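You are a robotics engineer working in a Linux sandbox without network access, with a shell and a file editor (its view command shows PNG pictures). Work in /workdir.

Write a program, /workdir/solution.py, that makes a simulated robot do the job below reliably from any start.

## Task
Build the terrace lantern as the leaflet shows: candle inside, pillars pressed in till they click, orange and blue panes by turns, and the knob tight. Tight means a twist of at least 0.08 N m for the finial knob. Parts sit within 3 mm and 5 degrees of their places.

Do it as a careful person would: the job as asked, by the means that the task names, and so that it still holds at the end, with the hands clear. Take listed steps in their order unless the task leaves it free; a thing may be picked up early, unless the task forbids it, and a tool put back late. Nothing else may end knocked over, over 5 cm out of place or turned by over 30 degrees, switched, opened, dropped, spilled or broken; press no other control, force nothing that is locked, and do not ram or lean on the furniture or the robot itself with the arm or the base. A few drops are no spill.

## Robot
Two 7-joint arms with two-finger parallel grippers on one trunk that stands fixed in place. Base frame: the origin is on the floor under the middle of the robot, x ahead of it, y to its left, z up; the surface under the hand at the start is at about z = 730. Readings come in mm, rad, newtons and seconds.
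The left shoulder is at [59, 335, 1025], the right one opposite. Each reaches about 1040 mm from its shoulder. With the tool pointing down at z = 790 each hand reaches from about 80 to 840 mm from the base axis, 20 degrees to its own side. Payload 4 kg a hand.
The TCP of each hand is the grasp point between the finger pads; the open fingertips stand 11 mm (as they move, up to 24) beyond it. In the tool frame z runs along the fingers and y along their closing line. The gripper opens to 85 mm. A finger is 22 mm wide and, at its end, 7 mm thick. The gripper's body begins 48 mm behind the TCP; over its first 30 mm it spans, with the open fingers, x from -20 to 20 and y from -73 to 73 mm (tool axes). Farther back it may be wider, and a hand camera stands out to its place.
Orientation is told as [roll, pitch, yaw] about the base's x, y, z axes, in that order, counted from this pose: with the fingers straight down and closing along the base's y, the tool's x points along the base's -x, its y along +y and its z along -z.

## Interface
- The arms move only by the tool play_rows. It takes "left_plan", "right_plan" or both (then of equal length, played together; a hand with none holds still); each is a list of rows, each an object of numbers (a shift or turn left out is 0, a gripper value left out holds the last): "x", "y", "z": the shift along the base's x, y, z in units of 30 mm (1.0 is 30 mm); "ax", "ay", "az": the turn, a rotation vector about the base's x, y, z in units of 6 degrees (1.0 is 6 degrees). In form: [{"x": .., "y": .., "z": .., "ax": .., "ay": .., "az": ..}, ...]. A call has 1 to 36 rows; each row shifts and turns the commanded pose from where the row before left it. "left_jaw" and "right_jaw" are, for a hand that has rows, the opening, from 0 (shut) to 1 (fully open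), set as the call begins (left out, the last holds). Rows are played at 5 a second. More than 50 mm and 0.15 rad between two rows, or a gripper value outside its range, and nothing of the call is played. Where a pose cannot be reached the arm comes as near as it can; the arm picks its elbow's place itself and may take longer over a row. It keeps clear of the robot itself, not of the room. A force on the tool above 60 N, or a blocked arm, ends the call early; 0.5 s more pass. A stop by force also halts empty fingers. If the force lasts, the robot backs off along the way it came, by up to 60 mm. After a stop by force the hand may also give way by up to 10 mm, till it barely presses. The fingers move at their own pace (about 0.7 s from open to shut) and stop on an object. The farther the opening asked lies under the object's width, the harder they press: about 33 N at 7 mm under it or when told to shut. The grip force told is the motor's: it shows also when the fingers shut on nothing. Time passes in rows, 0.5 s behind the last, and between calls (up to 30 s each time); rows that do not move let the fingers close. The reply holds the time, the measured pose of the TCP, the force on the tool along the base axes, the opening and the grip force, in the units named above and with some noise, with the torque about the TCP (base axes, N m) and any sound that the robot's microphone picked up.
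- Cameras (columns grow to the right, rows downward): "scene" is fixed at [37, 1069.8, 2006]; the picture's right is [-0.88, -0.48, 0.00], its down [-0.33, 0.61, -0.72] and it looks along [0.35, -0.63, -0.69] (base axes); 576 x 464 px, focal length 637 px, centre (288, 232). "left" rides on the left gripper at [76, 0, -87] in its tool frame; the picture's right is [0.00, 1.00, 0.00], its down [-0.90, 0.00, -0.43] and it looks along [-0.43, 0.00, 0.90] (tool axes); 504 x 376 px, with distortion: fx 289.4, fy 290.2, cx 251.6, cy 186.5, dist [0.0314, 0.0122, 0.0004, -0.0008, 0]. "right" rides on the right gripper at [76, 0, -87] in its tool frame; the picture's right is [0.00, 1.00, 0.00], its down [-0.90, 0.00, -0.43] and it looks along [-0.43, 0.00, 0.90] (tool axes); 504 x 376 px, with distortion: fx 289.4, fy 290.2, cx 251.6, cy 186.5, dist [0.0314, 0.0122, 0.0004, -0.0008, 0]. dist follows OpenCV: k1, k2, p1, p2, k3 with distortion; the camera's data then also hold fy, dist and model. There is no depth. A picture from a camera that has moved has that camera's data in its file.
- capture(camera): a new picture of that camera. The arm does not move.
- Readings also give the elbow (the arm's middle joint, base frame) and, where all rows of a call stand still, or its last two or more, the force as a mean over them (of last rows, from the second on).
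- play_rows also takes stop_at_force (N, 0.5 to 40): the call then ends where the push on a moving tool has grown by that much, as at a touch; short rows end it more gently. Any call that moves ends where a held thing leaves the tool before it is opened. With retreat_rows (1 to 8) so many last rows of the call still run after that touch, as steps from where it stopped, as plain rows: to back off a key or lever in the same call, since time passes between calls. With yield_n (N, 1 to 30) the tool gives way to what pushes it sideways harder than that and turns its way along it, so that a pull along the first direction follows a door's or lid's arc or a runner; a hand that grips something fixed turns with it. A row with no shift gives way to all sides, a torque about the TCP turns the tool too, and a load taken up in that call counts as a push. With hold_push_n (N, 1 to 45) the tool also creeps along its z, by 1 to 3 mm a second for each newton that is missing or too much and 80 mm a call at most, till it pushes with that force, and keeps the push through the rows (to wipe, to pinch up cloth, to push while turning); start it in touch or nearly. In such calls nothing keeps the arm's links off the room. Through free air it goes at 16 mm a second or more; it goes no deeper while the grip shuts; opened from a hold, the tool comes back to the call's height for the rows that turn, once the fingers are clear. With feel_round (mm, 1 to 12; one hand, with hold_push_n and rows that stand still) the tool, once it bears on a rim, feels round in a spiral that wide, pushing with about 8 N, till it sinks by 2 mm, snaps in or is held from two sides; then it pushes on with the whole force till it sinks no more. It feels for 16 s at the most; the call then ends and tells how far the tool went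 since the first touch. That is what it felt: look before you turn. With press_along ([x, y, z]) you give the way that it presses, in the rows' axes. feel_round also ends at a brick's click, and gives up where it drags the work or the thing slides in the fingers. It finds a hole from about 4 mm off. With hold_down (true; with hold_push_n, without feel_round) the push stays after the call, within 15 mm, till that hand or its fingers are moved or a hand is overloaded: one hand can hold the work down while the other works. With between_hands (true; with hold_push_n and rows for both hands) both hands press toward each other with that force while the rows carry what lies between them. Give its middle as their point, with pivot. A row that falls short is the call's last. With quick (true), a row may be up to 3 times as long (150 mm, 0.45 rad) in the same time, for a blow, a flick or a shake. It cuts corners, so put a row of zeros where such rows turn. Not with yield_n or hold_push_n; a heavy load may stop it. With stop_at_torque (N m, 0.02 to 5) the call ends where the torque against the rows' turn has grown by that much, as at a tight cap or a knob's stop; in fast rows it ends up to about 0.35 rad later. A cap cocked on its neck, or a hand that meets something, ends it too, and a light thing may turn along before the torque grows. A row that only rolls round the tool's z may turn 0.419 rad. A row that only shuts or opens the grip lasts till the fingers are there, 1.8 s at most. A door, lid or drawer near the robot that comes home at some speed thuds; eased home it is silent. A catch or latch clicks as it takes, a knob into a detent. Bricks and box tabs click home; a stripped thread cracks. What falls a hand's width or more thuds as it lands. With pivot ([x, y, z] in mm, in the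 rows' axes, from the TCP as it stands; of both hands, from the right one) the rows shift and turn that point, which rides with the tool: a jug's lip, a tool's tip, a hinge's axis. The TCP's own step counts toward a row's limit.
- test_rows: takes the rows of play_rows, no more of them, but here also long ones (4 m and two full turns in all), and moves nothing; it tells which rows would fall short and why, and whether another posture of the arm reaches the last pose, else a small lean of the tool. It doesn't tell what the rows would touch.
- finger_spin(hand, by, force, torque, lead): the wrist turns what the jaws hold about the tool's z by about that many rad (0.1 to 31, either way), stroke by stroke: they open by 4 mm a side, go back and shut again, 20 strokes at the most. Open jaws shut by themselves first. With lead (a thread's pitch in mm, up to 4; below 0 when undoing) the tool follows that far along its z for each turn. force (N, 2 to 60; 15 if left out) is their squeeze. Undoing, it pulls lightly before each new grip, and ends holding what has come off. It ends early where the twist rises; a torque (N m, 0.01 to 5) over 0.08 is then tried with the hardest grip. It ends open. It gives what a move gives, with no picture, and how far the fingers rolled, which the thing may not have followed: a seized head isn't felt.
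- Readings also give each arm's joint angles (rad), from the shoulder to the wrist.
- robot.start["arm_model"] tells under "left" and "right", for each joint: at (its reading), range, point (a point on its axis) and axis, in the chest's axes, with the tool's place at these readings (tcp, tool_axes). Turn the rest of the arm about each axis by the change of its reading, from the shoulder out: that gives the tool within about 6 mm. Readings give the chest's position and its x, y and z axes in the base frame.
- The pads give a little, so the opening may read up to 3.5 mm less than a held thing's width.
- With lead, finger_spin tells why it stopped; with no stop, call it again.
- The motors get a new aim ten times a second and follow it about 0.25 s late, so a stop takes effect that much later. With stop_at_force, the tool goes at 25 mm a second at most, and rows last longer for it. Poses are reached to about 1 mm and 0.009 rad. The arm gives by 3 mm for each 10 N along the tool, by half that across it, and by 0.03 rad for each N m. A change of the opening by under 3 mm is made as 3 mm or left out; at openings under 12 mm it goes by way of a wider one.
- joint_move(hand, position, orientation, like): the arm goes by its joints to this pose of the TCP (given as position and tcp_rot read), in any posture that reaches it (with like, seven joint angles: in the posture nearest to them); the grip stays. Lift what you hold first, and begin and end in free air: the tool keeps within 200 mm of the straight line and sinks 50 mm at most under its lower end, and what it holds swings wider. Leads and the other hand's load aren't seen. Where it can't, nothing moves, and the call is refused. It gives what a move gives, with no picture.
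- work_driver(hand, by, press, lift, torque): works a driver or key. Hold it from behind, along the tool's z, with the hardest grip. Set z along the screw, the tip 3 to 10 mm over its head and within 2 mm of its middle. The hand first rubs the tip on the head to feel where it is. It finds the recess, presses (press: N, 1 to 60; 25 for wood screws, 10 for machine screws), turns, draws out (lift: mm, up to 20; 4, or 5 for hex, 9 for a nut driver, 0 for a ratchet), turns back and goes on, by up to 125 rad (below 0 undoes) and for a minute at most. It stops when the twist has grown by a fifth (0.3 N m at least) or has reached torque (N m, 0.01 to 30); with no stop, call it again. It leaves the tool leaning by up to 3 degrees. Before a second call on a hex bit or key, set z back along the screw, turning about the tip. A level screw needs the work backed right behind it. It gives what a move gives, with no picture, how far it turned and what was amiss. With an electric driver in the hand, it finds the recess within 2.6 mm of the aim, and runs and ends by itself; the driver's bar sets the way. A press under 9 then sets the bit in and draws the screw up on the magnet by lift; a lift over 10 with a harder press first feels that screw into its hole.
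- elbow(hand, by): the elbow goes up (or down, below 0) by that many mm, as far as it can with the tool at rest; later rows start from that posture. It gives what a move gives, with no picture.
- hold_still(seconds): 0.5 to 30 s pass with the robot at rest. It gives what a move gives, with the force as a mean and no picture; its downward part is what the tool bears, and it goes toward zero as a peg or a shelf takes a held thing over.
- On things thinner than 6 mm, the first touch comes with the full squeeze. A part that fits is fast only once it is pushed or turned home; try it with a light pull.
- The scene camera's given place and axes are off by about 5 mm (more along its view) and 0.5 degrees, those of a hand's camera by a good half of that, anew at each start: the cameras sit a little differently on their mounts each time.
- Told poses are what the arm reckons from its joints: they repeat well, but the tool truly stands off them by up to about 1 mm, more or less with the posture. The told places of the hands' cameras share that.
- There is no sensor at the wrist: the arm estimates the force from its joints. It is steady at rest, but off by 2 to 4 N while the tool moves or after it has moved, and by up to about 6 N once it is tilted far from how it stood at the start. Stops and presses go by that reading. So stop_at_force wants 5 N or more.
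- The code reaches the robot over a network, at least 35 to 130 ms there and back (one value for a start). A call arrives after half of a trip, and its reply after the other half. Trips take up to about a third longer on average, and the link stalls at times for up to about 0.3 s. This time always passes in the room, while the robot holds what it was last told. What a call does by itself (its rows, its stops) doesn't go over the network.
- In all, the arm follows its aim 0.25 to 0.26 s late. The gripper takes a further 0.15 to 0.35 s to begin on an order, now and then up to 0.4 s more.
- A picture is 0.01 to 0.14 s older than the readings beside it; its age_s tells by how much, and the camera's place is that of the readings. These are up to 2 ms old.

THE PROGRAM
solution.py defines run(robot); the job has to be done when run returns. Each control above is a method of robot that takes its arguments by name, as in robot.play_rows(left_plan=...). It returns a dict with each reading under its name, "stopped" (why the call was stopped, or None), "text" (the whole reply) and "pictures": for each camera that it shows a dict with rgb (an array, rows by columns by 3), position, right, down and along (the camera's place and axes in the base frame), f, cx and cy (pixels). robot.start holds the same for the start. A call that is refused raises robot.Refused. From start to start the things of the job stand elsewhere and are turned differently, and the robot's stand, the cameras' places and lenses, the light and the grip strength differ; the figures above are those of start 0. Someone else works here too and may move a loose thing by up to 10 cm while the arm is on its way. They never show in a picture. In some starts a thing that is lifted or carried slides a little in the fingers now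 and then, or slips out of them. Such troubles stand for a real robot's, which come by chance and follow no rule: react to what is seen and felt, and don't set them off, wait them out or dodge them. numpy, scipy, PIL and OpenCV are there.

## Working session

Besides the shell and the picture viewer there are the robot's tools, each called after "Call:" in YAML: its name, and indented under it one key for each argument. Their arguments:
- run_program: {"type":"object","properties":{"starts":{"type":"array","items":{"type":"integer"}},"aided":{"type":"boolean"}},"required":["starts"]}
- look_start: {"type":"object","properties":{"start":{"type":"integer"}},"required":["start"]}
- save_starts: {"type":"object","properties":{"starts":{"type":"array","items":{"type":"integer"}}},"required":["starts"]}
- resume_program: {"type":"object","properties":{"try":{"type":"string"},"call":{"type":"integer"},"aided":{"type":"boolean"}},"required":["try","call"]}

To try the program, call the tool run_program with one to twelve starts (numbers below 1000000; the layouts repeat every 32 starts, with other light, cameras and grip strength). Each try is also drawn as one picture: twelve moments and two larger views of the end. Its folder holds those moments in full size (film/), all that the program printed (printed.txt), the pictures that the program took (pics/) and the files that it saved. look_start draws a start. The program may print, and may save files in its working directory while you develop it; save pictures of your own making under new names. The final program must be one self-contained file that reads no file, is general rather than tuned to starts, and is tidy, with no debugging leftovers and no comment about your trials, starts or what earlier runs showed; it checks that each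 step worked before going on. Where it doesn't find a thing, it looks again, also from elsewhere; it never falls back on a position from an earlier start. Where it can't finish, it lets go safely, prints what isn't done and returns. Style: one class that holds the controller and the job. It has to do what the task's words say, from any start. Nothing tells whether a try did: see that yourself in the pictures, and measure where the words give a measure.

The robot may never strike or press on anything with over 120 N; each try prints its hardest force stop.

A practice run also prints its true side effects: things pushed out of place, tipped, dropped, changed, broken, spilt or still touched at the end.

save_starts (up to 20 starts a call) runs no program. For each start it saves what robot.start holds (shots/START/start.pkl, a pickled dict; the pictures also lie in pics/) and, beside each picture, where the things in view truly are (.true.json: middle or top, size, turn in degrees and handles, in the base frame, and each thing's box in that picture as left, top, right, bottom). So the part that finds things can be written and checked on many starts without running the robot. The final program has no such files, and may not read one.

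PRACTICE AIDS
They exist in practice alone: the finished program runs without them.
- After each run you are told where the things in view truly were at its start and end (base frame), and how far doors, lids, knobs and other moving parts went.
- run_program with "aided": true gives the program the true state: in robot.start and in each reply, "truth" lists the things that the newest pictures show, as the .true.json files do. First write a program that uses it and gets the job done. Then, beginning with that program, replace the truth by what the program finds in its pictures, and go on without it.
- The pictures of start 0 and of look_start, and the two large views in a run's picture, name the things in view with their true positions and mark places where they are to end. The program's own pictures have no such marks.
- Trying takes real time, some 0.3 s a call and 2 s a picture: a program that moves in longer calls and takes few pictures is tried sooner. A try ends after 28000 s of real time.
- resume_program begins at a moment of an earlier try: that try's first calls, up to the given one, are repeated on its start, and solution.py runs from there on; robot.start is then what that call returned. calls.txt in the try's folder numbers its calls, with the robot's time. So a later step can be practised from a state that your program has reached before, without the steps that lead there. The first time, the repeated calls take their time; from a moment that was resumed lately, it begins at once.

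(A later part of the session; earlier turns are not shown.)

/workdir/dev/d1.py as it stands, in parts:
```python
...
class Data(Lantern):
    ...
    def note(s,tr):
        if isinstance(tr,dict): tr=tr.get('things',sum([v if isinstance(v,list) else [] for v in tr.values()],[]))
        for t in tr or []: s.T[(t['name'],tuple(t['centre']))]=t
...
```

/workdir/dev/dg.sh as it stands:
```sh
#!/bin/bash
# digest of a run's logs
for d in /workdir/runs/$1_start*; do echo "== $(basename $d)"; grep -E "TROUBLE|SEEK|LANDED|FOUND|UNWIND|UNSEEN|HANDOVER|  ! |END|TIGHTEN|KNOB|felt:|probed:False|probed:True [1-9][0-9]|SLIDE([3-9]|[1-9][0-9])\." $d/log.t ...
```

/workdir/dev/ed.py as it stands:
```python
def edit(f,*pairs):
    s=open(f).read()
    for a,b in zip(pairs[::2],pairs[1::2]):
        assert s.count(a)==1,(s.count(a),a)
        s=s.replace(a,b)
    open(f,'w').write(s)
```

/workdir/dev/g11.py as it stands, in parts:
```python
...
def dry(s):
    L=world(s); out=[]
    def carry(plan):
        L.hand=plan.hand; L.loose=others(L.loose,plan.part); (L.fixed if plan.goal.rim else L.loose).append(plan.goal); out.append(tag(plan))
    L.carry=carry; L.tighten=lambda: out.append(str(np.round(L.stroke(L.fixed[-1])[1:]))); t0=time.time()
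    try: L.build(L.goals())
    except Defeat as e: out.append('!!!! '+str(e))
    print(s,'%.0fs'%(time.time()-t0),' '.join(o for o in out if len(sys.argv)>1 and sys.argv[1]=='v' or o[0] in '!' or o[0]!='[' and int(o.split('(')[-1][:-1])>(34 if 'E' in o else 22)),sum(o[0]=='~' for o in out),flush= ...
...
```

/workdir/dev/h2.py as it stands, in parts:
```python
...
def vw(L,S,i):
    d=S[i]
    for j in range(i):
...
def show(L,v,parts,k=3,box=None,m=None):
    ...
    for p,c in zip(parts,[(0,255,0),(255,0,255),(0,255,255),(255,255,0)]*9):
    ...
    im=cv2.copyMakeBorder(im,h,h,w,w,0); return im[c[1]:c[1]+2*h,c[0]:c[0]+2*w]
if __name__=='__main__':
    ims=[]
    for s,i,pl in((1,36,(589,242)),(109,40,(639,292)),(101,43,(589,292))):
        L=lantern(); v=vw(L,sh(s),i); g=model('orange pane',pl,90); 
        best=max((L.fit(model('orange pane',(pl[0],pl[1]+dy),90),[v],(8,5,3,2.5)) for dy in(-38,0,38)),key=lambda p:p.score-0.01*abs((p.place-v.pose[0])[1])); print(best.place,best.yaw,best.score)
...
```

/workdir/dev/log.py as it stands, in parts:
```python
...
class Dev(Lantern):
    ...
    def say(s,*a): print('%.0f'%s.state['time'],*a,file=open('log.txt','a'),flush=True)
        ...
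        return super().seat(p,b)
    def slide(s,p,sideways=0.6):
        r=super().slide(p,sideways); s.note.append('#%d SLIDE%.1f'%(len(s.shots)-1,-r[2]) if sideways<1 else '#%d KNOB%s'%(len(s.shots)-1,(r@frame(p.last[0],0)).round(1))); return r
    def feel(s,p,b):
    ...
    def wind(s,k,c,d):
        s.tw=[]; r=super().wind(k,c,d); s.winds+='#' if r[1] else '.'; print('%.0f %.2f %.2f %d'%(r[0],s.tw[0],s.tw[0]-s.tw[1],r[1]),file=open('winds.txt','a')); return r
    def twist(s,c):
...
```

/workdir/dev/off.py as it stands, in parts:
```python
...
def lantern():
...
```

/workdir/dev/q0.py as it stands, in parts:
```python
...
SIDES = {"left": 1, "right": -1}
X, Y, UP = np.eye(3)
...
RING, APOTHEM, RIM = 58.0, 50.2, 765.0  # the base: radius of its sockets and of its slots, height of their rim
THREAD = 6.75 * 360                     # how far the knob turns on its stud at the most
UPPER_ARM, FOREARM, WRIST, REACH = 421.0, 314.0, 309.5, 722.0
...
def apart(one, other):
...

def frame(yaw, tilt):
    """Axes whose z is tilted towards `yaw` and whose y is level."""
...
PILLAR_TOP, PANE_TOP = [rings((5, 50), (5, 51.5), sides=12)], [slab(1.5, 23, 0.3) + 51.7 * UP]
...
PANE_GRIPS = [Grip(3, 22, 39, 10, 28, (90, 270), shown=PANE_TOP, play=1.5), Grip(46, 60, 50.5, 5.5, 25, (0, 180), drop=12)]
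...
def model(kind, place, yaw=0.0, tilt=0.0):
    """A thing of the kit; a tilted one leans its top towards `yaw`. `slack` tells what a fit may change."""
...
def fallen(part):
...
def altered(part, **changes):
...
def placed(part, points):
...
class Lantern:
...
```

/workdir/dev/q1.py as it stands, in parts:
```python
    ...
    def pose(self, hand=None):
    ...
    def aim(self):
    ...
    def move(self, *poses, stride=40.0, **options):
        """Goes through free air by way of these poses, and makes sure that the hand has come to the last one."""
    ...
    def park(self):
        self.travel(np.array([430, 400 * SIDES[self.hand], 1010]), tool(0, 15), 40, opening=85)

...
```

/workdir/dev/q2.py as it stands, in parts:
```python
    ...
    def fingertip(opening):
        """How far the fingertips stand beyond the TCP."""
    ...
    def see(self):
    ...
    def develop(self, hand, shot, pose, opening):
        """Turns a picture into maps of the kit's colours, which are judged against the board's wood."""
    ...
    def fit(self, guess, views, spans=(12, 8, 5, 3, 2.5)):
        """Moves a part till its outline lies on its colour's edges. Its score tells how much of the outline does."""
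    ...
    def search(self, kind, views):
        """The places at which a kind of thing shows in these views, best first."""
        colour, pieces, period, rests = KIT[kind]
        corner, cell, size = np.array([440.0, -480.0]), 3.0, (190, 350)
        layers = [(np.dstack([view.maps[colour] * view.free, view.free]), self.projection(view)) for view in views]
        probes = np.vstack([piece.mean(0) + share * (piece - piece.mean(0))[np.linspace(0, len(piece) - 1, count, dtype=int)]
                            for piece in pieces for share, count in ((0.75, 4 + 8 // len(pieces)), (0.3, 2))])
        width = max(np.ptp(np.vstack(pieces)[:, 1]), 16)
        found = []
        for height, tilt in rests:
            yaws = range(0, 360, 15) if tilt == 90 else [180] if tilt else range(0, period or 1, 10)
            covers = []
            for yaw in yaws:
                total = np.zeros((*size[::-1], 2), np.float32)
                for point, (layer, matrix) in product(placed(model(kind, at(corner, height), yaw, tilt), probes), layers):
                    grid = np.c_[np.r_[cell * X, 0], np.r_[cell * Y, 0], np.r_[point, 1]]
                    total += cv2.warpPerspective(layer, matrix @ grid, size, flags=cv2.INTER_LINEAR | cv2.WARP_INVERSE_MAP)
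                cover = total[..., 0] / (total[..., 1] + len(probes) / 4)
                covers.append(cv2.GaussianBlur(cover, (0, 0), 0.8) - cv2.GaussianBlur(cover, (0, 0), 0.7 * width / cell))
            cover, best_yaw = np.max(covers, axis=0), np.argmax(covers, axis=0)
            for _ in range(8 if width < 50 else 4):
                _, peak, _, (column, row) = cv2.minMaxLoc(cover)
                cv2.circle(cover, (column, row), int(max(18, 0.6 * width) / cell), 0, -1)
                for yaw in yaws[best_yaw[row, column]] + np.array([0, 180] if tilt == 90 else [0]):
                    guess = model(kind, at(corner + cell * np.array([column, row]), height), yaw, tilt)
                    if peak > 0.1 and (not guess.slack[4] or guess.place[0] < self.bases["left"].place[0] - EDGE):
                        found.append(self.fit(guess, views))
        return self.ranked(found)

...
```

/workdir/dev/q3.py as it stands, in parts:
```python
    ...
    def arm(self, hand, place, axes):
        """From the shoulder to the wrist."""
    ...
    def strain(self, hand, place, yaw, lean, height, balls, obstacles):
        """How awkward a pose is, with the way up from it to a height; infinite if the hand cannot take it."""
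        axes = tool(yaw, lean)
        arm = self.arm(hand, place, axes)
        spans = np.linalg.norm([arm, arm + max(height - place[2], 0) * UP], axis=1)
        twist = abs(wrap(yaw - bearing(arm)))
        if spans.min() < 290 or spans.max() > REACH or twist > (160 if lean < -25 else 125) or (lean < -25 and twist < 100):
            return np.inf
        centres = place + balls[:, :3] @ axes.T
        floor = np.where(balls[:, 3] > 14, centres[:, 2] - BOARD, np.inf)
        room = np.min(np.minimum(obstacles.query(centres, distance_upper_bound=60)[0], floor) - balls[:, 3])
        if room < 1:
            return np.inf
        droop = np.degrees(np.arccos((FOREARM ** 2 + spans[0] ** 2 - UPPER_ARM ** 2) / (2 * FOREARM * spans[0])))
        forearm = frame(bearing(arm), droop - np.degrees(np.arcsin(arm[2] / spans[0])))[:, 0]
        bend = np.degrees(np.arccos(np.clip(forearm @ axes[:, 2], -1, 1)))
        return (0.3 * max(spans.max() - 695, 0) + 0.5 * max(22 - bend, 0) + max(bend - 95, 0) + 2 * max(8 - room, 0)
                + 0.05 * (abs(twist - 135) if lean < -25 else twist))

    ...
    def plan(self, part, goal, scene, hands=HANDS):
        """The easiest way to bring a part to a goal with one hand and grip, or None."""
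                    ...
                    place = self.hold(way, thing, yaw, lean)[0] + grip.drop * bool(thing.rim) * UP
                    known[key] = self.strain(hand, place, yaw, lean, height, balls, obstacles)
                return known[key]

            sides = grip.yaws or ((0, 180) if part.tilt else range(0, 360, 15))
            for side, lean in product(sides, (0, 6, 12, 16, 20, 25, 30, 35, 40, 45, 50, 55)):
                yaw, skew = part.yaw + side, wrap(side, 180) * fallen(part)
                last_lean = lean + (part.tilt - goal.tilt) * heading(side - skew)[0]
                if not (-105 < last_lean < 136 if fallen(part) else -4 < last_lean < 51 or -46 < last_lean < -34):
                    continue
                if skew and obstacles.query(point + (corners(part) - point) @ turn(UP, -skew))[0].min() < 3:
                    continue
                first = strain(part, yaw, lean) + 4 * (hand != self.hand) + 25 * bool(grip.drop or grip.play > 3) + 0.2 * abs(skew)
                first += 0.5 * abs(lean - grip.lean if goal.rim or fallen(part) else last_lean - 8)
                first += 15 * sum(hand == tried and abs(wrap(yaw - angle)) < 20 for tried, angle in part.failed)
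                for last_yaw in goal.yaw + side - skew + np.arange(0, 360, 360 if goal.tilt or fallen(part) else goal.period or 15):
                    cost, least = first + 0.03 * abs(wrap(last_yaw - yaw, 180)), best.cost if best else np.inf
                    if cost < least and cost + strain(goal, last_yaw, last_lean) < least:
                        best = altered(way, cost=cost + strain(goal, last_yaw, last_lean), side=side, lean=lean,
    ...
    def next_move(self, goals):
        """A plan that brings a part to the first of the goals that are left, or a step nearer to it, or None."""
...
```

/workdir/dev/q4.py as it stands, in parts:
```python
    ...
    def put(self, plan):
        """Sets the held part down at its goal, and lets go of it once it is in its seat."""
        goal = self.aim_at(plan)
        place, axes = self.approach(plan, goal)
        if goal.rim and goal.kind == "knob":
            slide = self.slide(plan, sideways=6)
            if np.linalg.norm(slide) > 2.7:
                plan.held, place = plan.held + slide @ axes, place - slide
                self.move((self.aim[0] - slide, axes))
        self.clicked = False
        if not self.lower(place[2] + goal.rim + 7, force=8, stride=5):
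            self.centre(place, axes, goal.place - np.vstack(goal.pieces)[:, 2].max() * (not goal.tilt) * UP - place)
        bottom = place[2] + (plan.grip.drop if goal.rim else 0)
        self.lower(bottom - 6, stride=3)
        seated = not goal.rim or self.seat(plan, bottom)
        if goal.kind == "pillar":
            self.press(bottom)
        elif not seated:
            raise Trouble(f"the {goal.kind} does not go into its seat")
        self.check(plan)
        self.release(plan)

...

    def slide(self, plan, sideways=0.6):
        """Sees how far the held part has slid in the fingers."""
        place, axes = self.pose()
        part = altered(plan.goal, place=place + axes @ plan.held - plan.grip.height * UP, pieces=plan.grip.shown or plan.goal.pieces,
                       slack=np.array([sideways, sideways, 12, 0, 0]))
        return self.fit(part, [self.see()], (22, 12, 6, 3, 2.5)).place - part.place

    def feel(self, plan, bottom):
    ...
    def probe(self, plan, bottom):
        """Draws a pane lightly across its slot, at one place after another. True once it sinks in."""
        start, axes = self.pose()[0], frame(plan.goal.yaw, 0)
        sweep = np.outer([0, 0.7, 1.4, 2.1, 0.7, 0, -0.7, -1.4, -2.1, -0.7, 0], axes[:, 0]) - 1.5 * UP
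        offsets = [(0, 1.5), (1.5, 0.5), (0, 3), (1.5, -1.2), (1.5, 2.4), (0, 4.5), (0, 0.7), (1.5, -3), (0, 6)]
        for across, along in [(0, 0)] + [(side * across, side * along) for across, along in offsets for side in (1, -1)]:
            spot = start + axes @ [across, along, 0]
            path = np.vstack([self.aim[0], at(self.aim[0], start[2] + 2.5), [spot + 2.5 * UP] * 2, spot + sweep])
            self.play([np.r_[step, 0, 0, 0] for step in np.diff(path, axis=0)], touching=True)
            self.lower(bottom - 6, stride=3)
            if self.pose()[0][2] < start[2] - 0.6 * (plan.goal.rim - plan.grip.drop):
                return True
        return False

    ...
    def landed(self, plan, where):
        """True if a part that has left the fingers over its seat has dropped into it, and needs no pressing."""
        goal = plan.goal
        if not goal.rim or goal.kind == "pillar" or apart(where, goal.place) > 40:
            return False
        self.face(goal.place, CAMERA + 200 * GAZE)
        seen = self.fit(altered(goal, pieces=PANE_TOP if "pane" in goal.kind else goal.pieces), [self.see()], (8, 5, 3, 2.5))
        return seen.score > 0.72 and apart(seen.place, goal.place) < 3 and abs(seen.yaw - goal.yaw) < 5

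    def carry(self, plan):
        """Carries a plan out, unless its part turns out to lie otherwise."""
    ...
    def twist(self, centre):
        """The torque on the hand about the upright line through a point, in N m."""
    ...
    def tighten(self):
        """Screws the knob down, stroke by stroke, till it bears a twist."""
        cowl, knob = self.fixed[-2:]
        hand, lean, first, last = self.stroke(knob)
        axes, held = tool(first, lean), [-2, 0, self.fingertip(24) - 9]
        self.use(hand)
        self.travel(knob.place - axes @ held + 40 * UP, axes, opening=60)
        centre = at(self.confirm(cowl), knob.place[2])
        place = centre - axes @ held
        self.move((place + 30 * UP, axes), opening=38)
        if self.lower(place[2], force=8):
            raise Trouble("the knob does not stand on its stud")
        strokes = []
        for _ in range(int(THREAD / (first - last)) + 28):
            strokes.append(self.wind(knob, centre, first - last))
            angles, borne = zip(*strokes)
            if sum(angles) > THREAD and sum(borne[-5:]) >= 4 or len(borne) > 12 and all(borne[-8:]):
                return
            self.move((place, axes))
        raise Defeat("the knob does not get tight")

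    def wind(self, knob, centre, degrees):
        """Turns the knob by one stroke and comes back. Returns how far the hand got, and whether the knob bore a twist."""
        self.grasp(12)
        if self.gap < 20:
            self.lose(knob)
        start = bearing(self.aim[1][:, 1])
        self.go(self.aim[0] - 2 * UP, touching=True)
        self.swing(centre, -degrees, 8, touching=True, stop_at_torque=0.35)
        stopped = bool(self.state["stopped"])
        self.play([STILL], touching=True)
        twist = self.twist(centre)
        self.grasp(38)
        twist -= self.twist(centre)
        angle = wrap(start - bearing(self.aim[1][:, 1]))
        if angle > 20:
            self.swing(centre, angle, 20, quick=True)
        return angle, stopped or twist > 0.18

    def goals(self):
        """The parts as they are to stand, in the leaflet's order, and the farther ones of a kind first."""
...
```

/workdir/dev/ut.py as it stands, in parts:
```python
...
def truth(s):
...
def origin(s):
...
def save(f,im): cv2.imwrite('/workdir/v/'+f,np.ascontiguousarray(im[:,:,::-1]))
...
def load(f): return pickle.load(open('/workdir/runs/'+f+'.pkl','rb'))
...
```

```bash
cd /workdir/dev && cat > h13.py <<'E'
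from h2 import *
import re
var={'now':lambda F,g,v:F(g,v),'wide':lambda F,g,v:F(g,v,(30,20,12,8,5,3,2.5)),'twice':lambda F,g,v:F(F(g,v),v),'wide2':lambda F,g,v:F(F(g,v,(30,30,20,20,12)),v),
'wide2y':lambda F,g,v:max((F(F(altered(g,yaw=g.yaw+y),v,(30,30,20,20,12)),v) for y in (0,30)),key=lambda p:p.score)}
R={k:[] for k in var}; B={k:[] for k in var}
for d in sorted(glob.glob('/workdir/runs/02[679]_start*')):
    s=int(d.split('start')[1]); S=pickle.load(open(d+'/shots.pkl','rb')); L=lantern(); v=vw(L,S,14); F=L.fit
    t=[t for t in truth(s%32) if 'roof' in t['name']]; c=np.array(t[0]['centre']); b=origin(s%32)+[694,-10,0]
    G=[]; L.fit=lambda g,v:(G.append(g),g)[1]; L.search('roof',[v]); G=[g for g in G if apart(g.place,c)<70]
    v0=L.develop(S[0]['hand'],S[0]['shot'],S[0]['pose'],S[0]['gap']); L.mounts[v0.hand]=np.zeros(6); G0=G; G=[]; L.search('base',[v0]); G1=[g for g in G if apart(g.place,b)<70]; L.mounts[v.hand]=S[14]['mount']
    for k,f in var.items():
        R[k].append(max([p.score*(apart(p.place,c)<6) for p in (f(F,g,[v]) for g in G0)],default=-1))
        B[k].append(max([p.score*(apart(p.place,b)<12) for p in (f(F,g,[v0]) for g in G1)],default=-1))
for k in var: print(k,'roof',sum(r>.72 for r in R[k]),len(R[k]),np.sort(R[k])[:5].round(2),'base',np.sort(B[k])[:5].round(2))
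E
time python h13.py
```

```text
now roof 18 28 [0.   0.   0.19 0.2  0.22] base [0.83 0.83 0.83 0.84 0.85]
wide roof 27 28 [0.19 0.84 0.93 0.95 0.95] base [0.83 0.83 0.83 0.84 0.85]
twice roof 26 28 [0.28 0.6  0.93 0.95 0.95] base [0.83 0.83 0.83 0.84 0.85]
wide2 roof 27 28 [0.2  0.93 0.95 0.95 0.96] base [0.83 0.83 0.83 0.84 0.85]
wide2y roof 28 28 [0.93 0.95 0.95 0.96 0.97] base [0.83 0.83 0.83 0.84 0.85]
real	0m14.474s
user	0m13.636s
sys	0m0.463s
```

```bash
cd /workdir/dev && python - <<'E'
from ed import edit
edit('q2.py','''np.array([0, 180] if tilt == 90 else [0]):''','''np.array([0, 180] if tilt == 90 else [0, 30] if period == 60 else [0]):''',
'''                        found.append(self.fit(guess, views))
''','''                        found.append(self.fit(self.fit(guess, views, (30, 30, 20, 20, 12)) if period == 60 else guess, views))
''')
E
grep "oranE" ../runs/02[02]_start*/log.txt | sed -E 's/ q-?[0-9.,-]+//g' | cut -c9-200; cat > h14.py <<'E'
from h2 import *
import os
def edgeshots(pat='02[02]'):
    for d in sorted(glob.glob(f'/workdir/runs/{pat}_start*')):
        S=pickle.load(open(d+'/shots.pkl','rb'))
        for i,x in enumerate(S):
            if 45<x['gap']<46.5 and x['pose'][0][2]>860 and x['pose'][0][0]>760: yield d[-12:],S,i
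if __name__=='__main__':
  ims=[]
  for d,S,i in edgeshots():
    L=lantern(); v=vw(L,S,i); L.hand=v.hand; place,axes=v.pose
    grip=PANE_GRIPS[1]; held=np.array([grip.inset-11,0,L.fingertip(grip.width)-grip.inset])
    g=model('orange pane',place+axes@held-grip.height*UP,0); print(d,i,place.round(1),g.place.round(1))
    ims.append(np.vstack([show(L,v,[g],k=3,box=(220,150)),show(L,v,[g],m='orange',k=3,box=(220,150))]))
  save('a.png',np.hstack(ims[:4]))
E
python h14.py
```

```text
020_start1/log.txt:334 oranE r92/25>0/25 #33 d[0.4 0.8] s0.99 held[ 0.7 -0.1] gap45.6/25N true[([2.4, -0.8, 0.5], 1)] at[ 0.7 -0.6 15.4] RIM[ 0.7 -0.6 15.4] probed:True 9s end[ 0.2 -0.3 11. ]
020_start109/log.txt:392 oranE r88/35>-0/35 #39 d[0.4 1.3] s0.87 held[ 0.4 -0.4] gap45.6/22N true[([-0.4, -0.2, -0.6], 0)] at[ 1.1 -0.  12.1] end[ 1.1 -0.  12.1]
022_start130/log.txt:357 oranE r90/25>-0/25 #35 d[0.8 1.1] s0.80 held[0.3 0.2] gap45.6/34N true[([0.4, -0.1, 0.3], 0)] at[-0.3  0.4 11. ] end[-0.3  0.4 11. ]
022_start135/log.txt:362 oranE l-89/30>-0/30 #36 d[-0.2  0.8] s0.97 held[0.7 0.7] gap45.5/42N true[([-0.6, 0.2, -0.7], 0)] at[-0.3  0.1 15.7] RIM[-0.3  0.1 15.7] probed:True 9s end[ 0.6  0.7 1
022_start136/log.txt:323 oranE l-91/25>-0/25 #32 d[-0.5  2.1] s0.88 held[-0.2  0.6] gap45.5/45N true[([0.6, 0.8, 0.2], 1)] at[-0.2 -0.4 10.1] end[-0.2 -0.4 10.1]
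020_start109 40 [789.8  39.2 889.7] [794.4  39.2 823.1]
022_start135 37 [789.6  38.9 891.9] [792.7  38.9 825. ]
022_start136 33 [790.6  89.2 891.6] [792.4  89.2 824.5]
```

View /workdir/v/a.png

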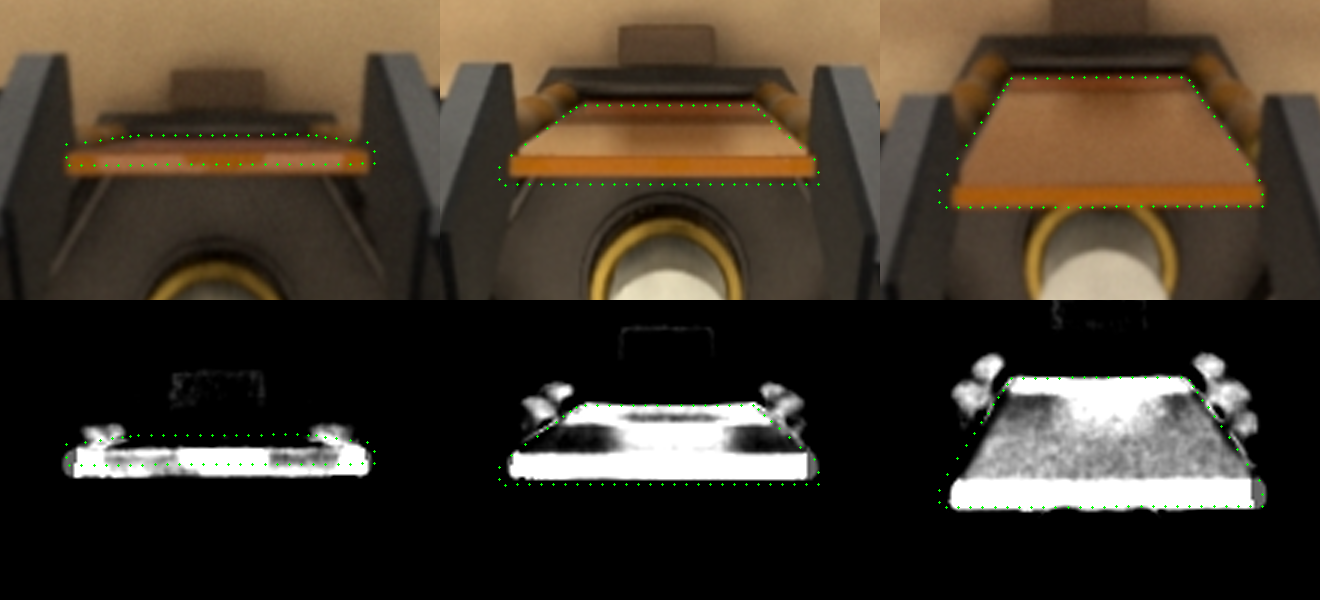

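```bash
cd /workdir/dev && python - <<'E'
from ed import edit
edit('q4.py','''        if goal.rim and goal.kind == "knob":
            slide = self.slide(plan, sideways=6)
            if np.linalg.norm(slide) > 2.7:
                plan.held, place = plan.held + slide @ axes, place - slide
                self.move((self.aim[0] - slide, axes))
''','''        if goal.rim and (goal.kind == "knob" or plan.grip.drop):
            slide = self.slide(plan, (2, 2, 1, 0, 2) if plan.grip.drop else (6, 6, 12, 0, 0))
            if plan.grip.drop or np.linalg.norm(slide) > 2.7:
                plan.held, place = plan.held + slide @ axes, place - slide
                self.move((self.aim[0] - slide, axes))
''','''    def slide(self, plan, sideways=0.6):
        """Sees how far the held part has slid in the fingers."""
        place, axes = self.pose()
        part = altered(plan.goal, place=place + axes @ plan.held - plan.grip.height * UP, pieces=plan.grip.shown or plan.goal.pieces,
                       slack=np.array([sideways, sideways, 12, 0, 0]))
        return self.fit(part, [self.see()], (22, 12, 6, 3, 2.5)).place - part.place
''','''    def slide(self, plan, slack=(0.6, 0.6, 12, 0, 0)):
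        """Sees how far the held part's foot has moved by a slide or swing in the fingers."""
        (place, axes), foot = self.pose(), np.vstack(plan.goal.pieces)[:, 2].min() * UP
        part = altered(plan.goal, place=place + axes @ plan.held - plan.grip.height * UP,
                       pieces=plan.grip.shown or plan.goal.pieces, slack=np.array(slack))
        return placed(self.fit(part, [self.see()], (22, 12, 6, 3, 2.5)[2 * bool(slack[4]):]), foot) - placed(part, foot)
''','''        sweep = np.outer([0, 0.7, 1.4, 2.1, 0.7, 0, -0.7, -1.4, -2.1, -0.7, 0], axes[:, 0]) - 1.5 * UP
''','''        sweep = np.outer([0] if plan.grip.drop else [0, 0.7, 1.4, 2.1, 0.7, 0, -0.7, -1.4, -2.1, -0.7, 0], axes[:, 0]) - 1.5 * UP
''','''        strokes = []
        for _ in range(int(THREAD / (first - last)) + 28):
            strokes.append(self.wind(knob, centre, first - last))
            angles, borne = zip(*strokes)
            if sum(angles) > THREAD and sum(borne[-5:]) >= 4 or len(borne) > 12 and all(borne[-8:]):
                return
''','''        strokes = []
        for _ in range(int(THREAD / (first - last)) + 28):
            strokes.append(self.wind(knob, centre, first - last))
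            angles, twists = zip(*strokes)
            if sum(angles) > THREAD and np.mean(twists[-6:]) > 0.15 or len(angles) > 12 and max(angles[-5:]) < 30:
                return
''','''Returns how far the hand got, and whether the knob bore a twist.''','''Returns how far the hand got, and the twist that the knob bore.''',
'''stop_at_torque=0.35)''','''stop_at_torque=TWIST)''',
'''        return angle, stopped or twist > 0.18
''','''        return angle, TWIST if stopped else twist
''','''        seen = self.fit(altered(goal, pieces=PANE_TOP if "pane" in goal.kind else goal.pieces), [self.see()], (8, 5, 3, 2.5))
        return seen.score > 0.72 and apart(seen.place, goal.place) < 3 and abs(seen.yaw - goal.yaw) < 5
''','''        views, guesses = [self.see()], [goal] + [altered(goal, pieces=PANE_TOP)] * ("pane" in goal.kind)
        fits = self.ranked(self.fit(guess, views, (8, 5, 3, 2.5)) for guess in guesses)
        return any(apart(seen.place, goal.place) < 4 and abs(seen.yaw - goal.yaw) < 5 for seen in fits)
''')
edit('q0.py','''THREAD = 6.75 * 360                     # how far the knob turns on its stud at the most''','''THREAD, TWIST = 7 * 360, 0.35           # how far the knob turns on its stud at the most; the twist (N m) that ends a stroke''')
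edit('q1.py','np.array([430, 400 * SIDES[self.hand], 1010])','np.array([410, 480 * SIDES[self.hand], 1010])')
edit('q3.py','''        if spans.min() < 290 or spans.max() > REACH or twist > (160 if lean < -25 else 125) or (lean < -25 and twist < 100):
            return np.inf
''','''        if spans.min() < 290 or spans.max() > REACH or SIDES[hand] * arm[1] < -540:
            return np.inf
        if not (100 <= twist <= 160 if lean < -25 else twist <= 125):
            return np.inf
''','''                if not (-105 < last_lean < 136 if fallen(part) else -4 < last_lean < 51 or -46 < last_lean < -34):
                    continue
''','''                steepest = 31 if grip.drop else 51
                if not (-105 < last_lean < 136 if fallen(part) else -16 < last_lean < steepest or -46 < last_lean < -34):
                    continue
''')
edit('log.py','''    def slide(s,p,sideways=0.6):
        r=super().slide(p,sideways); s.note.append('#%d SLIDE%.1f'%(len(s.shots)-1,-r[2]) if sideways<1 else '#%d KNOB%s'%(len(s.shots)-1,(r@frame(p.last[0],0)).round(1))); return r''',
'''    def slide(s,p,*a):
        r=super().slide(p,*a); s.note.append('#%d SLIDE%.1f'%(len(s.shots)-1,-r[2]) if not a else '#%d %s%s'%(len(s.shots)-1,'FOOT' if p.grip.drop else 'KNOB',(r@frame(p.last[0],0)).round(1))); return r''',
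"s.winds+='#' if r[1] else '.'; print('%.0f %.2f %.2f %d'%(r[0],s.tw[0],s.tw[0]-s.tw[1],r[1])","s.winds+='!' if r[0]<30 else '#' if r[1]>.18 else '.'; print('%.0f %.2f %.2f %d'%(r[0],s.tw[0],s.tw[0]-s.tw[1],r[1]>.18)")
E
cat > x6.py <<'E'

class X6(Dev):
    def ranked(s,parts):
        parts=list(parts); s.fits=parts; return Lantern.ranked(parts)
    def build(s,goals):
        for g in goals[2:4]+goals[8:10]:
            for k in range(3):
                p=s.next_move([g,goals[-1]]); s.carry(p)
                if any(g is q for q in s.fixed): break
            if 'pane' in g.kind:
                r=s.landed(p,g.place); s.say('LANDED',r,[('%.2f'%f.score,(f.place-g.place)[:2].round(1),round(f.yaw-g.yaw,1)) for f in s.fits],'#%d'%(len(s.shots)-1))
def run(robot):
    X6(robot).run()
E
cat q0.py q1.py q2.py q3.py q4.py log.py x6.py > ../solution.py; sed -i 's/SEEK|LANDED/SEEK|FOOT|LANDED/' dg.sh
cat > h15.py <<'E'
from g11 import *
import g11
w=g11.world
for s in range(32):
    if not any(p.slack[4] for p in w(s).loose): dry(s); continue
    for t in (24,46):
        def world(s):
            L=w(s)
            for p in L.loose:
                if p.slack[4]: p.tilt=t
            return L
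        g11.world=world; dry(s); g11.world=w
E
sed -i 's/L.carry=carry; L.tighten/L.review=lambda k: (_ for _ in ()).throw(Defeat("no way "+k)); L.carry=carry; L.tighten/' g11.py; (OMP_NUM_THREADS=1 python h15.py > o0.txt 2>&1 &)
```

```text
(no output)
```

Call:
run_program:
  starts: [218,201,205,223]

```text
start 218: the program ran to its end; ended at 194 s after 123 calls; force stops 0; side effects: none; picture: runs/030_start218/film.png
truly, at the start (base frame, mm): candle cup middle [572.0, 199.0, 756.0], turned -152.0 degrees; candle middle [749.0, 265.0, 770.0], turned -90.0 degrees; orange glass pane middle [639.0, 280.0, 797.0], turned 0.0 degrees; blue glass pane middle [639.0, 204.0, 797.0], turned 0.0 degrees; orange glass pane middle [639.0, 242.0, 797.0], turned 0.0 degrees; blue glass pane middle [639.0, 166.0, 797.0], turned 0.0 degrees; orange glass pane middle [639.0, 128.0, 797.0], turned 0.0 degrees; blue glass pane middle [639.0, 90.0, 797.0], turned 0.0 degrees; lantern roof middle [815.0, -220.0, 786.0], turned -14.0 degrees; copper cowl middle [565.0, 107.0, 748.0], turned 61.0 degrees; lantern pillar middle [614.0, -145.0, 799.0], turned -90.0 degrees; lantern pillar middle [614.0, -205.0, 799.0], turned -90.0 degrees; lantern pillar middle [614.0, -265.0, 799.0], turned -90.0 degrees; lantern pillar middle [674.0, -145.0, 799.0], turned -90.0 degrees; lantern pillar middle [674.0, -205.0, 799.0], turned -90.0 degrees; lantern pillar middle [674.0, -265.0, 799.0], turned -90.0 degrees
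truly, at the end (base frame, mm): candle cup middle [572.0, 199.0, 756.0], turned -152.0 degrees; candle middle [749.0, 265.0, 770.0], turned -90.0 degrees; orange glass pane middle [719.0, 34.0, 801.0], turned 30.0 degrees; blue glass pane middle [639.0, 204.0, 797.0], turned 0.0 degrees; orange glass pane middle [639.0, 242.0, 797.0], turned 0.0 degrees; blue glass pane middle [639.0, 166.0, 797.0], turned 0.0 degrees; orange glass pane middle [794.0, -10.0, 801.0], turned -90.0 degrees; blue glass pane middle [639.0, 90.0, 797.0], turned 0.0 degrees; lantern roof middle [815.0, -220.0, 786.0], turned -14.0 degrees; copper cowl middle [565.0, 107.0, 748.0], turned 60.0 degrees; lantern pillar middle [614.0, -145.0, 799.0], turned -90.0 degrees; lantern pillar middle [614.0, -205.0, 799.0], turned -90.0 degrees; lantern pillar middle [614.0, -265.0, 799.0], turned -90.0 degrees; lantern pillar middle [794.0, -39.0, 804.0], turned -90.0 degrees; lantern pillar middle [674.0, -205.0, 799.0], turned -90.0 degrees; lantern pillar middle [794.0, 19.0, 804.0], turned -90.0 degrees

start 201: the program ran to its end; ended at 223 s after 141 calls; force stops 0; side effects: none; picture: runs/030_start201/film.png
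truly, at the start (base frame, mm): candle cup middle [749.0, 240.0, 756.0], turned -90.0 degrees; candle middle [749.0, 315.0, 770.0], turned -90.0 degrees; orange glass pane middle [639.0, 330.0, 797.0], turned 0.0 degrees; blue glass pane middle [639.0, 254.0, 797.0], turned 0.0 degrees; orange glass pane middle [639.0, 292.0, 797.0], turned 0.0 degrees; blue glass pane middle [639.0, 216.0, 797.0], turned 0.0 degrees; orange glass pane middle [639.0, 178.0, 797.0], turned 0.0 degrees; blue glass pane middle [639.0, 140.0, 797.0], turned 0.0 degrees; lantern roof middle [784.0, -175.0, 786.0], turned -90.0 degrees; copper cowl middle [749.0, 165.0, 749.0], turned -90.0 degrees; lantern pillar middle [614.0, -95.0, 799.0], turned -90.0 degrees; lantern pillar middle [614.0, -155.0, 799.0], turned -90.0 degrees; lantern pillar middle [614.0, -215.0, 799.0], turned -90.0 degrees; lantern pillar middle [674.0, -95.0, 799.0], turned -90.0 degrees; lantern pillar middle [674.0, -155.0, 799.0], turned -90.0 degrees; lantern pillar middle [674.0, -215.0, 799.0], turned -90.0 degrees
truly, at the end (base frame, mm): candle cup middle [749.0, 240.0, 756.0], turned -90.0 degrees; candle middle [749.0, 315.0, 770.0], turned -90.0 degrees; orange glass pane middle [719.0, 83.0, 801.0], turned 30.0 degrees; blue glass pane middle [639.0, 254.0, 797.0], turned 0.0 degrees; orange glass pane middle [639.0, 292.0, 797.0], turned 0.0 degrees; blue glass pane middle [639.0, 216.0, 797.0], turned 0.0 degrees; orange glass pane middle [794.0, 39.0, 801.0], turned 89.0 degrees; blue glass pane middle [639.0, 140.0, 797.0], turned 0.0 degrees; lantern roof middle [784.0, -175.0, 786.0], turned -90.0 degrees; copper cowl middle [749.0, 165.0, 749.0], turned -90.0 degrees; lantern pillar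 middle [614.0, -95.0, 799.0], turned -90.0 degrees; lantern pillar middle [795.0, 68.0, 804.0], turned -76.0 degrees; lantern pillar middle [794.0, 10.0, 804.0], turned -91.0 degrees; lantern pillar middle [674.0, -155.0, 799.0], turned -90.0 degrees; finial knob middle [584.0, -11.0, 757.0], turned 173.0 degrees

start 205: the program ran to its end; ended at 193 s after 120 calls; force stops 0; side effects: none; picture: runs/030_start205/film.png
truly, at the start (base frame, mm): candle cup middle [559.0, 332.0, 751.0], turned 10.0 degrees; candle middle [749.0, 315.0, 770.0], turned -90.0 degrees; orange glass pane middle [639.0, 330.0, 797.0], turned 0.0 degrees; blue glass pane middle [639.0, 254.0, 797.0], turned 0.0 degrees; orange glass pane middle [639.0, 292.0, 797.0], turned 0.0 degrees; blue glass pane middle [639.0, 216.0, 797.0], turned 0.0 degrees; orange glass pane middle [639.0, 178.0, 797.0], turned 0.0 degrees; blue glass pane middle [639.0, 140.0, 797.0], turned 0.0 degrees; lantern roof middle [778.0, -214.0, 786.0], turned -157.0 degrees; copper cowl middle [749.0, 165.0, 749.0], turned -90.0 degrees; lantern pillar middle [614.0, -95.0, 799.0], turned -90.0 degrees; lantern pillar middle [614.0, -155.0, 799.0], turned -90.0 degrees; lantern pillar middle [614.0, -215.0, 799.0], turned -90.0 degrees; lantern pillar middle [674.0, -95.0, 799.0], turned -90.0 degrees; lantern pillar middle [674.0, -155.0, 799.0], turned -90.0 degrees; lantern pillar middle [674.0, -215.0, 799.0], turned -90.0 degrees
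truly, at the end (base frame, mm): candle middle [749.0, 315.0, 770.0], turned -90.0 degrees; orange glass pane middle [719.0, 83.0, 801.0], turned 30.0 degrees; blue glass pane middle [639.0, 254.0, 797.0], turned 0.0 degrees; orange glass pane middle [639.0, 292.0, 797.0], turned 0.0 degrees; blue glass pane middle [639.0, 216.0, 797.0], turned 0.0 degrees; orange glass pane middle [795.0, 40.0, 801.0], turned 90.0 degrees; blue glass pane middle [639.0, 140.0, 797.0], turned 0.0 degrees; lantern roof middle [778.0, -214.0, 786.0], turned -157.0 degrees; copper cowl middle [749.0, 165.0, 749.0], turned -90.0 degrees; lantern pillar middle [794.0, 68.0, 804.0], turned -90.0 degrees; lantern pillar middle [614.0, -155.0, 799.0], turned -90.0 degrees; lantern pillar middle [614.0, -215.0, 799.0], turned -90.0 degrees; lantern pillar middle [795.0, 11.0, 804.0], turned -75.0 degrees; lantern pillar middle [674.0, -155.0, 799.0], turned -90.0 degrees; lantern pillar middle [674.0, -215.0, 799.0], turned -90.0 degrees; finial knob middle [637.0, -40.0, 757.0], turned -41.0 degrees

start 223: the program ran to its end; ended at 191 s after 119 calls; force stops 0; side effects: none; picture: runs/030_start223/film.png
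truly, at the start (base frame, mm): candle cup middle [582.0, 186.0, 756.0], turned -92.0 degrees; candle middle [749.0, 365.0, 770.0], turned -90.0 degrees; orange glass pane middle [639.0, 380.0, 797.0], turned 0.0 degrees; blue glass pane middle [639.0, 304.0, 797.0], turned 0.0 degrees; orange glass pane middle [639.0, 342.0, 797.0], turned 0.0 degrees; blue glass pane middle [639.0, 266.0, 797.0], turned 0.0 degrees; orange glass pane middle [639.0, 228.0, 797.0], turned 0.0 degrees; blue glass pane middle [639.0, 190.0, 797.0], turned 0.0 degrees; lantern roof middle [812.0, -160.0, 786.0], turned 23.0 degrees; copper cowl middle [749.0, 215.0, 749.0], turned -90.0 degrees; lantern pillar middle [614.0, -45.0, 799.0], turned -90.0 degrees; lantern pillar middle [614.0, -105.0, 799.0], turned -90.0 degrees; lantern pillar middle [614.0, -165.0, 799.0], turned -90.0 degrees; lantern pillar middle [674.0, -45.0, 799.0], turned -90.0 degrees; lantern pillar middle [674.0, -105.0, 799.0], turned -90.0 degrees; lantern pillar middle [674.0, -165.0, 799.0], turned -90.0 degrees
truly, at the end (base frame, mm): candle cup middle [582.0, 186.0, 756.0], turned -92.0 degrees; candle middle [749.0, 365.0, 770.0], turned -90.0 degrees; orange glass pane middle [719.0, 132.0, 801.0], turned 30.0 degrees; blue glass pane middle [639.0, 304.0, 797.0], turned 0.0 degrees; orange glass pane middle [639.0, 342.0, 797.0], turned 0.0 degrees; blue glass pane middle [639.0, 266.0, 797.0], turned 0.0 degrees; orange glass pane middle [796.0, 89.0, 801.0], turned 90.0 degrees; blue glass pane middle [639.0, 190.0, 797.0], turned 0.0 degrees; lantern roof middle [812.0, -160.0, 786.0], turned 23.0 degrees; copper cowl middle [749.0, 215.0, 749.0], turned -90.0 degrees; lantern pillar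 middle [794.0, 119.0, 804.0], turned -75.0 degrees; lantern pillar middle [614.0, -105.0, 799.0], turned -90.0 degrees; lantern pillar middle [614.0, -165.0, 799.0], turned -90.0 degrees; lantern pillar middle [794.0, 61.0, 804.0], turned -90.0 degrees; lantern pillar middle [674.0, -105.0, 799.0], turned -90.0 degrees; lantern pillar middle [674.0, -165.0, 799.0], turned -90.0 degrees
```

```bash
cd /workdir/dev && ./dg.sh 030 220 | grep -v probed:True | head -120; echo; grep -c . o0.txt; grep -n '!!!!' o0.txt | head -20; tail -5 o0.txt
```

```text
== 030_start201
53   SEEK candle None #16
84   FOUND [748. 315. 770.] y0 t0 s1.00
147 pill l-45/25>-30/25 #23 d[-0.4  0.5] s0.78 gap9.6/24N at[ 0.6 -0.3 15.8] #24 SLIDE15.4  F16:1c end[ 1.4 -0.2 14.3]
173 oranE l-92/30>0/30 #25 d[-1.1  1.6] s0.97 gap45.5/24N #26 FOOT[ 0.6 -0.  -0. ] at[-0.2  0.4 10.2] end[-0.2  0.4 10.2]
175 LANDED True [('0.86', array([ 0.2, -0.4]), np.float64(-0.8)), ('0.89', array([ 0.4, -0.3]), np.float64(-0.7))] #27
218 LANDED True [('0.85', array([0.3, 1.2]), np.float64(-0.2)), ('0.89', array([1.1, 0.9]), np.float64(-0.6))] #30
223 END cpu 18
== 030_start205
155 oranE l-90/30>0/30 #18 d[0.1 1.5] s0.99 gap45.6/22N #19 FOOT[ 0.7 -0.8  0. ] at[ 0.3  0.1 12.2] end[ 0.3  0.1 12.2]
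158 LANDED True [('0.90', array([0.5, 0.4]), np.float64(0.1)), ('0.87', array([0.6, 0.4]), np.float64(0.2))] #20
188 LANDED True [('0.88', array([ 0.3, -0.2]), np.float64(0.2)), ('0.88', array([ 0.3, -0.2]), np.float64(0.2))] #23
193 END cpu 17
== 030_start218
154 oranE r88/30>-0/30 #18 d[0.5 0.2] s0.88 gap45.5/33N #19 FOOT[ 1.5  0.8 -0. ] at[ 0.3  0.4 12.6] end[ 0.3  0.4 12.6]
156 LANDED True [('0.89', array([1. , 2.5]), np.float64(0.0)), ('0.89', array([1. , 2.5]), np.float64(0.0))] #20
189 LANDED True [('0.84', array([0.3, 0.1]), np.float64(-0.1)), ('0.84', array([0.3, 0.1]), np.float64(-0.1))] #22
194 END cpu 17
== 030_start223
156 oranE l-91/25>0/25 #18 d[-0.7  1.3] s0.86 gap45.6/23N #19 FOOT[ 1.5 -0.1 -0.1] at[ 0.3 -0.6 10.8] end[ 0.3 -0.6 10.8]
158 LANDED True [('0.95', array([ 3.3, -0.9]), np.float64(0.2)), ('1.00', array([ 3.6, -0.9]), np.float64(0.2))] #20
186 LANDED True [('0.92', array([ 1.6, -3.4]), np.float64(0.3)), ('0.92', array([ 1.6, -3.4]), np.float64(0.3))] #22
191 END cpu 16

46
27 7s ora:r0/40>90(31) 1
28 9s oraE:r90/30>0(43) 1
29 10s ora:r0/45>90(39) 2
30 9s oraE:l90/25>0(40) 1
31 9s oraE:l-90/25>0(44) 1
```

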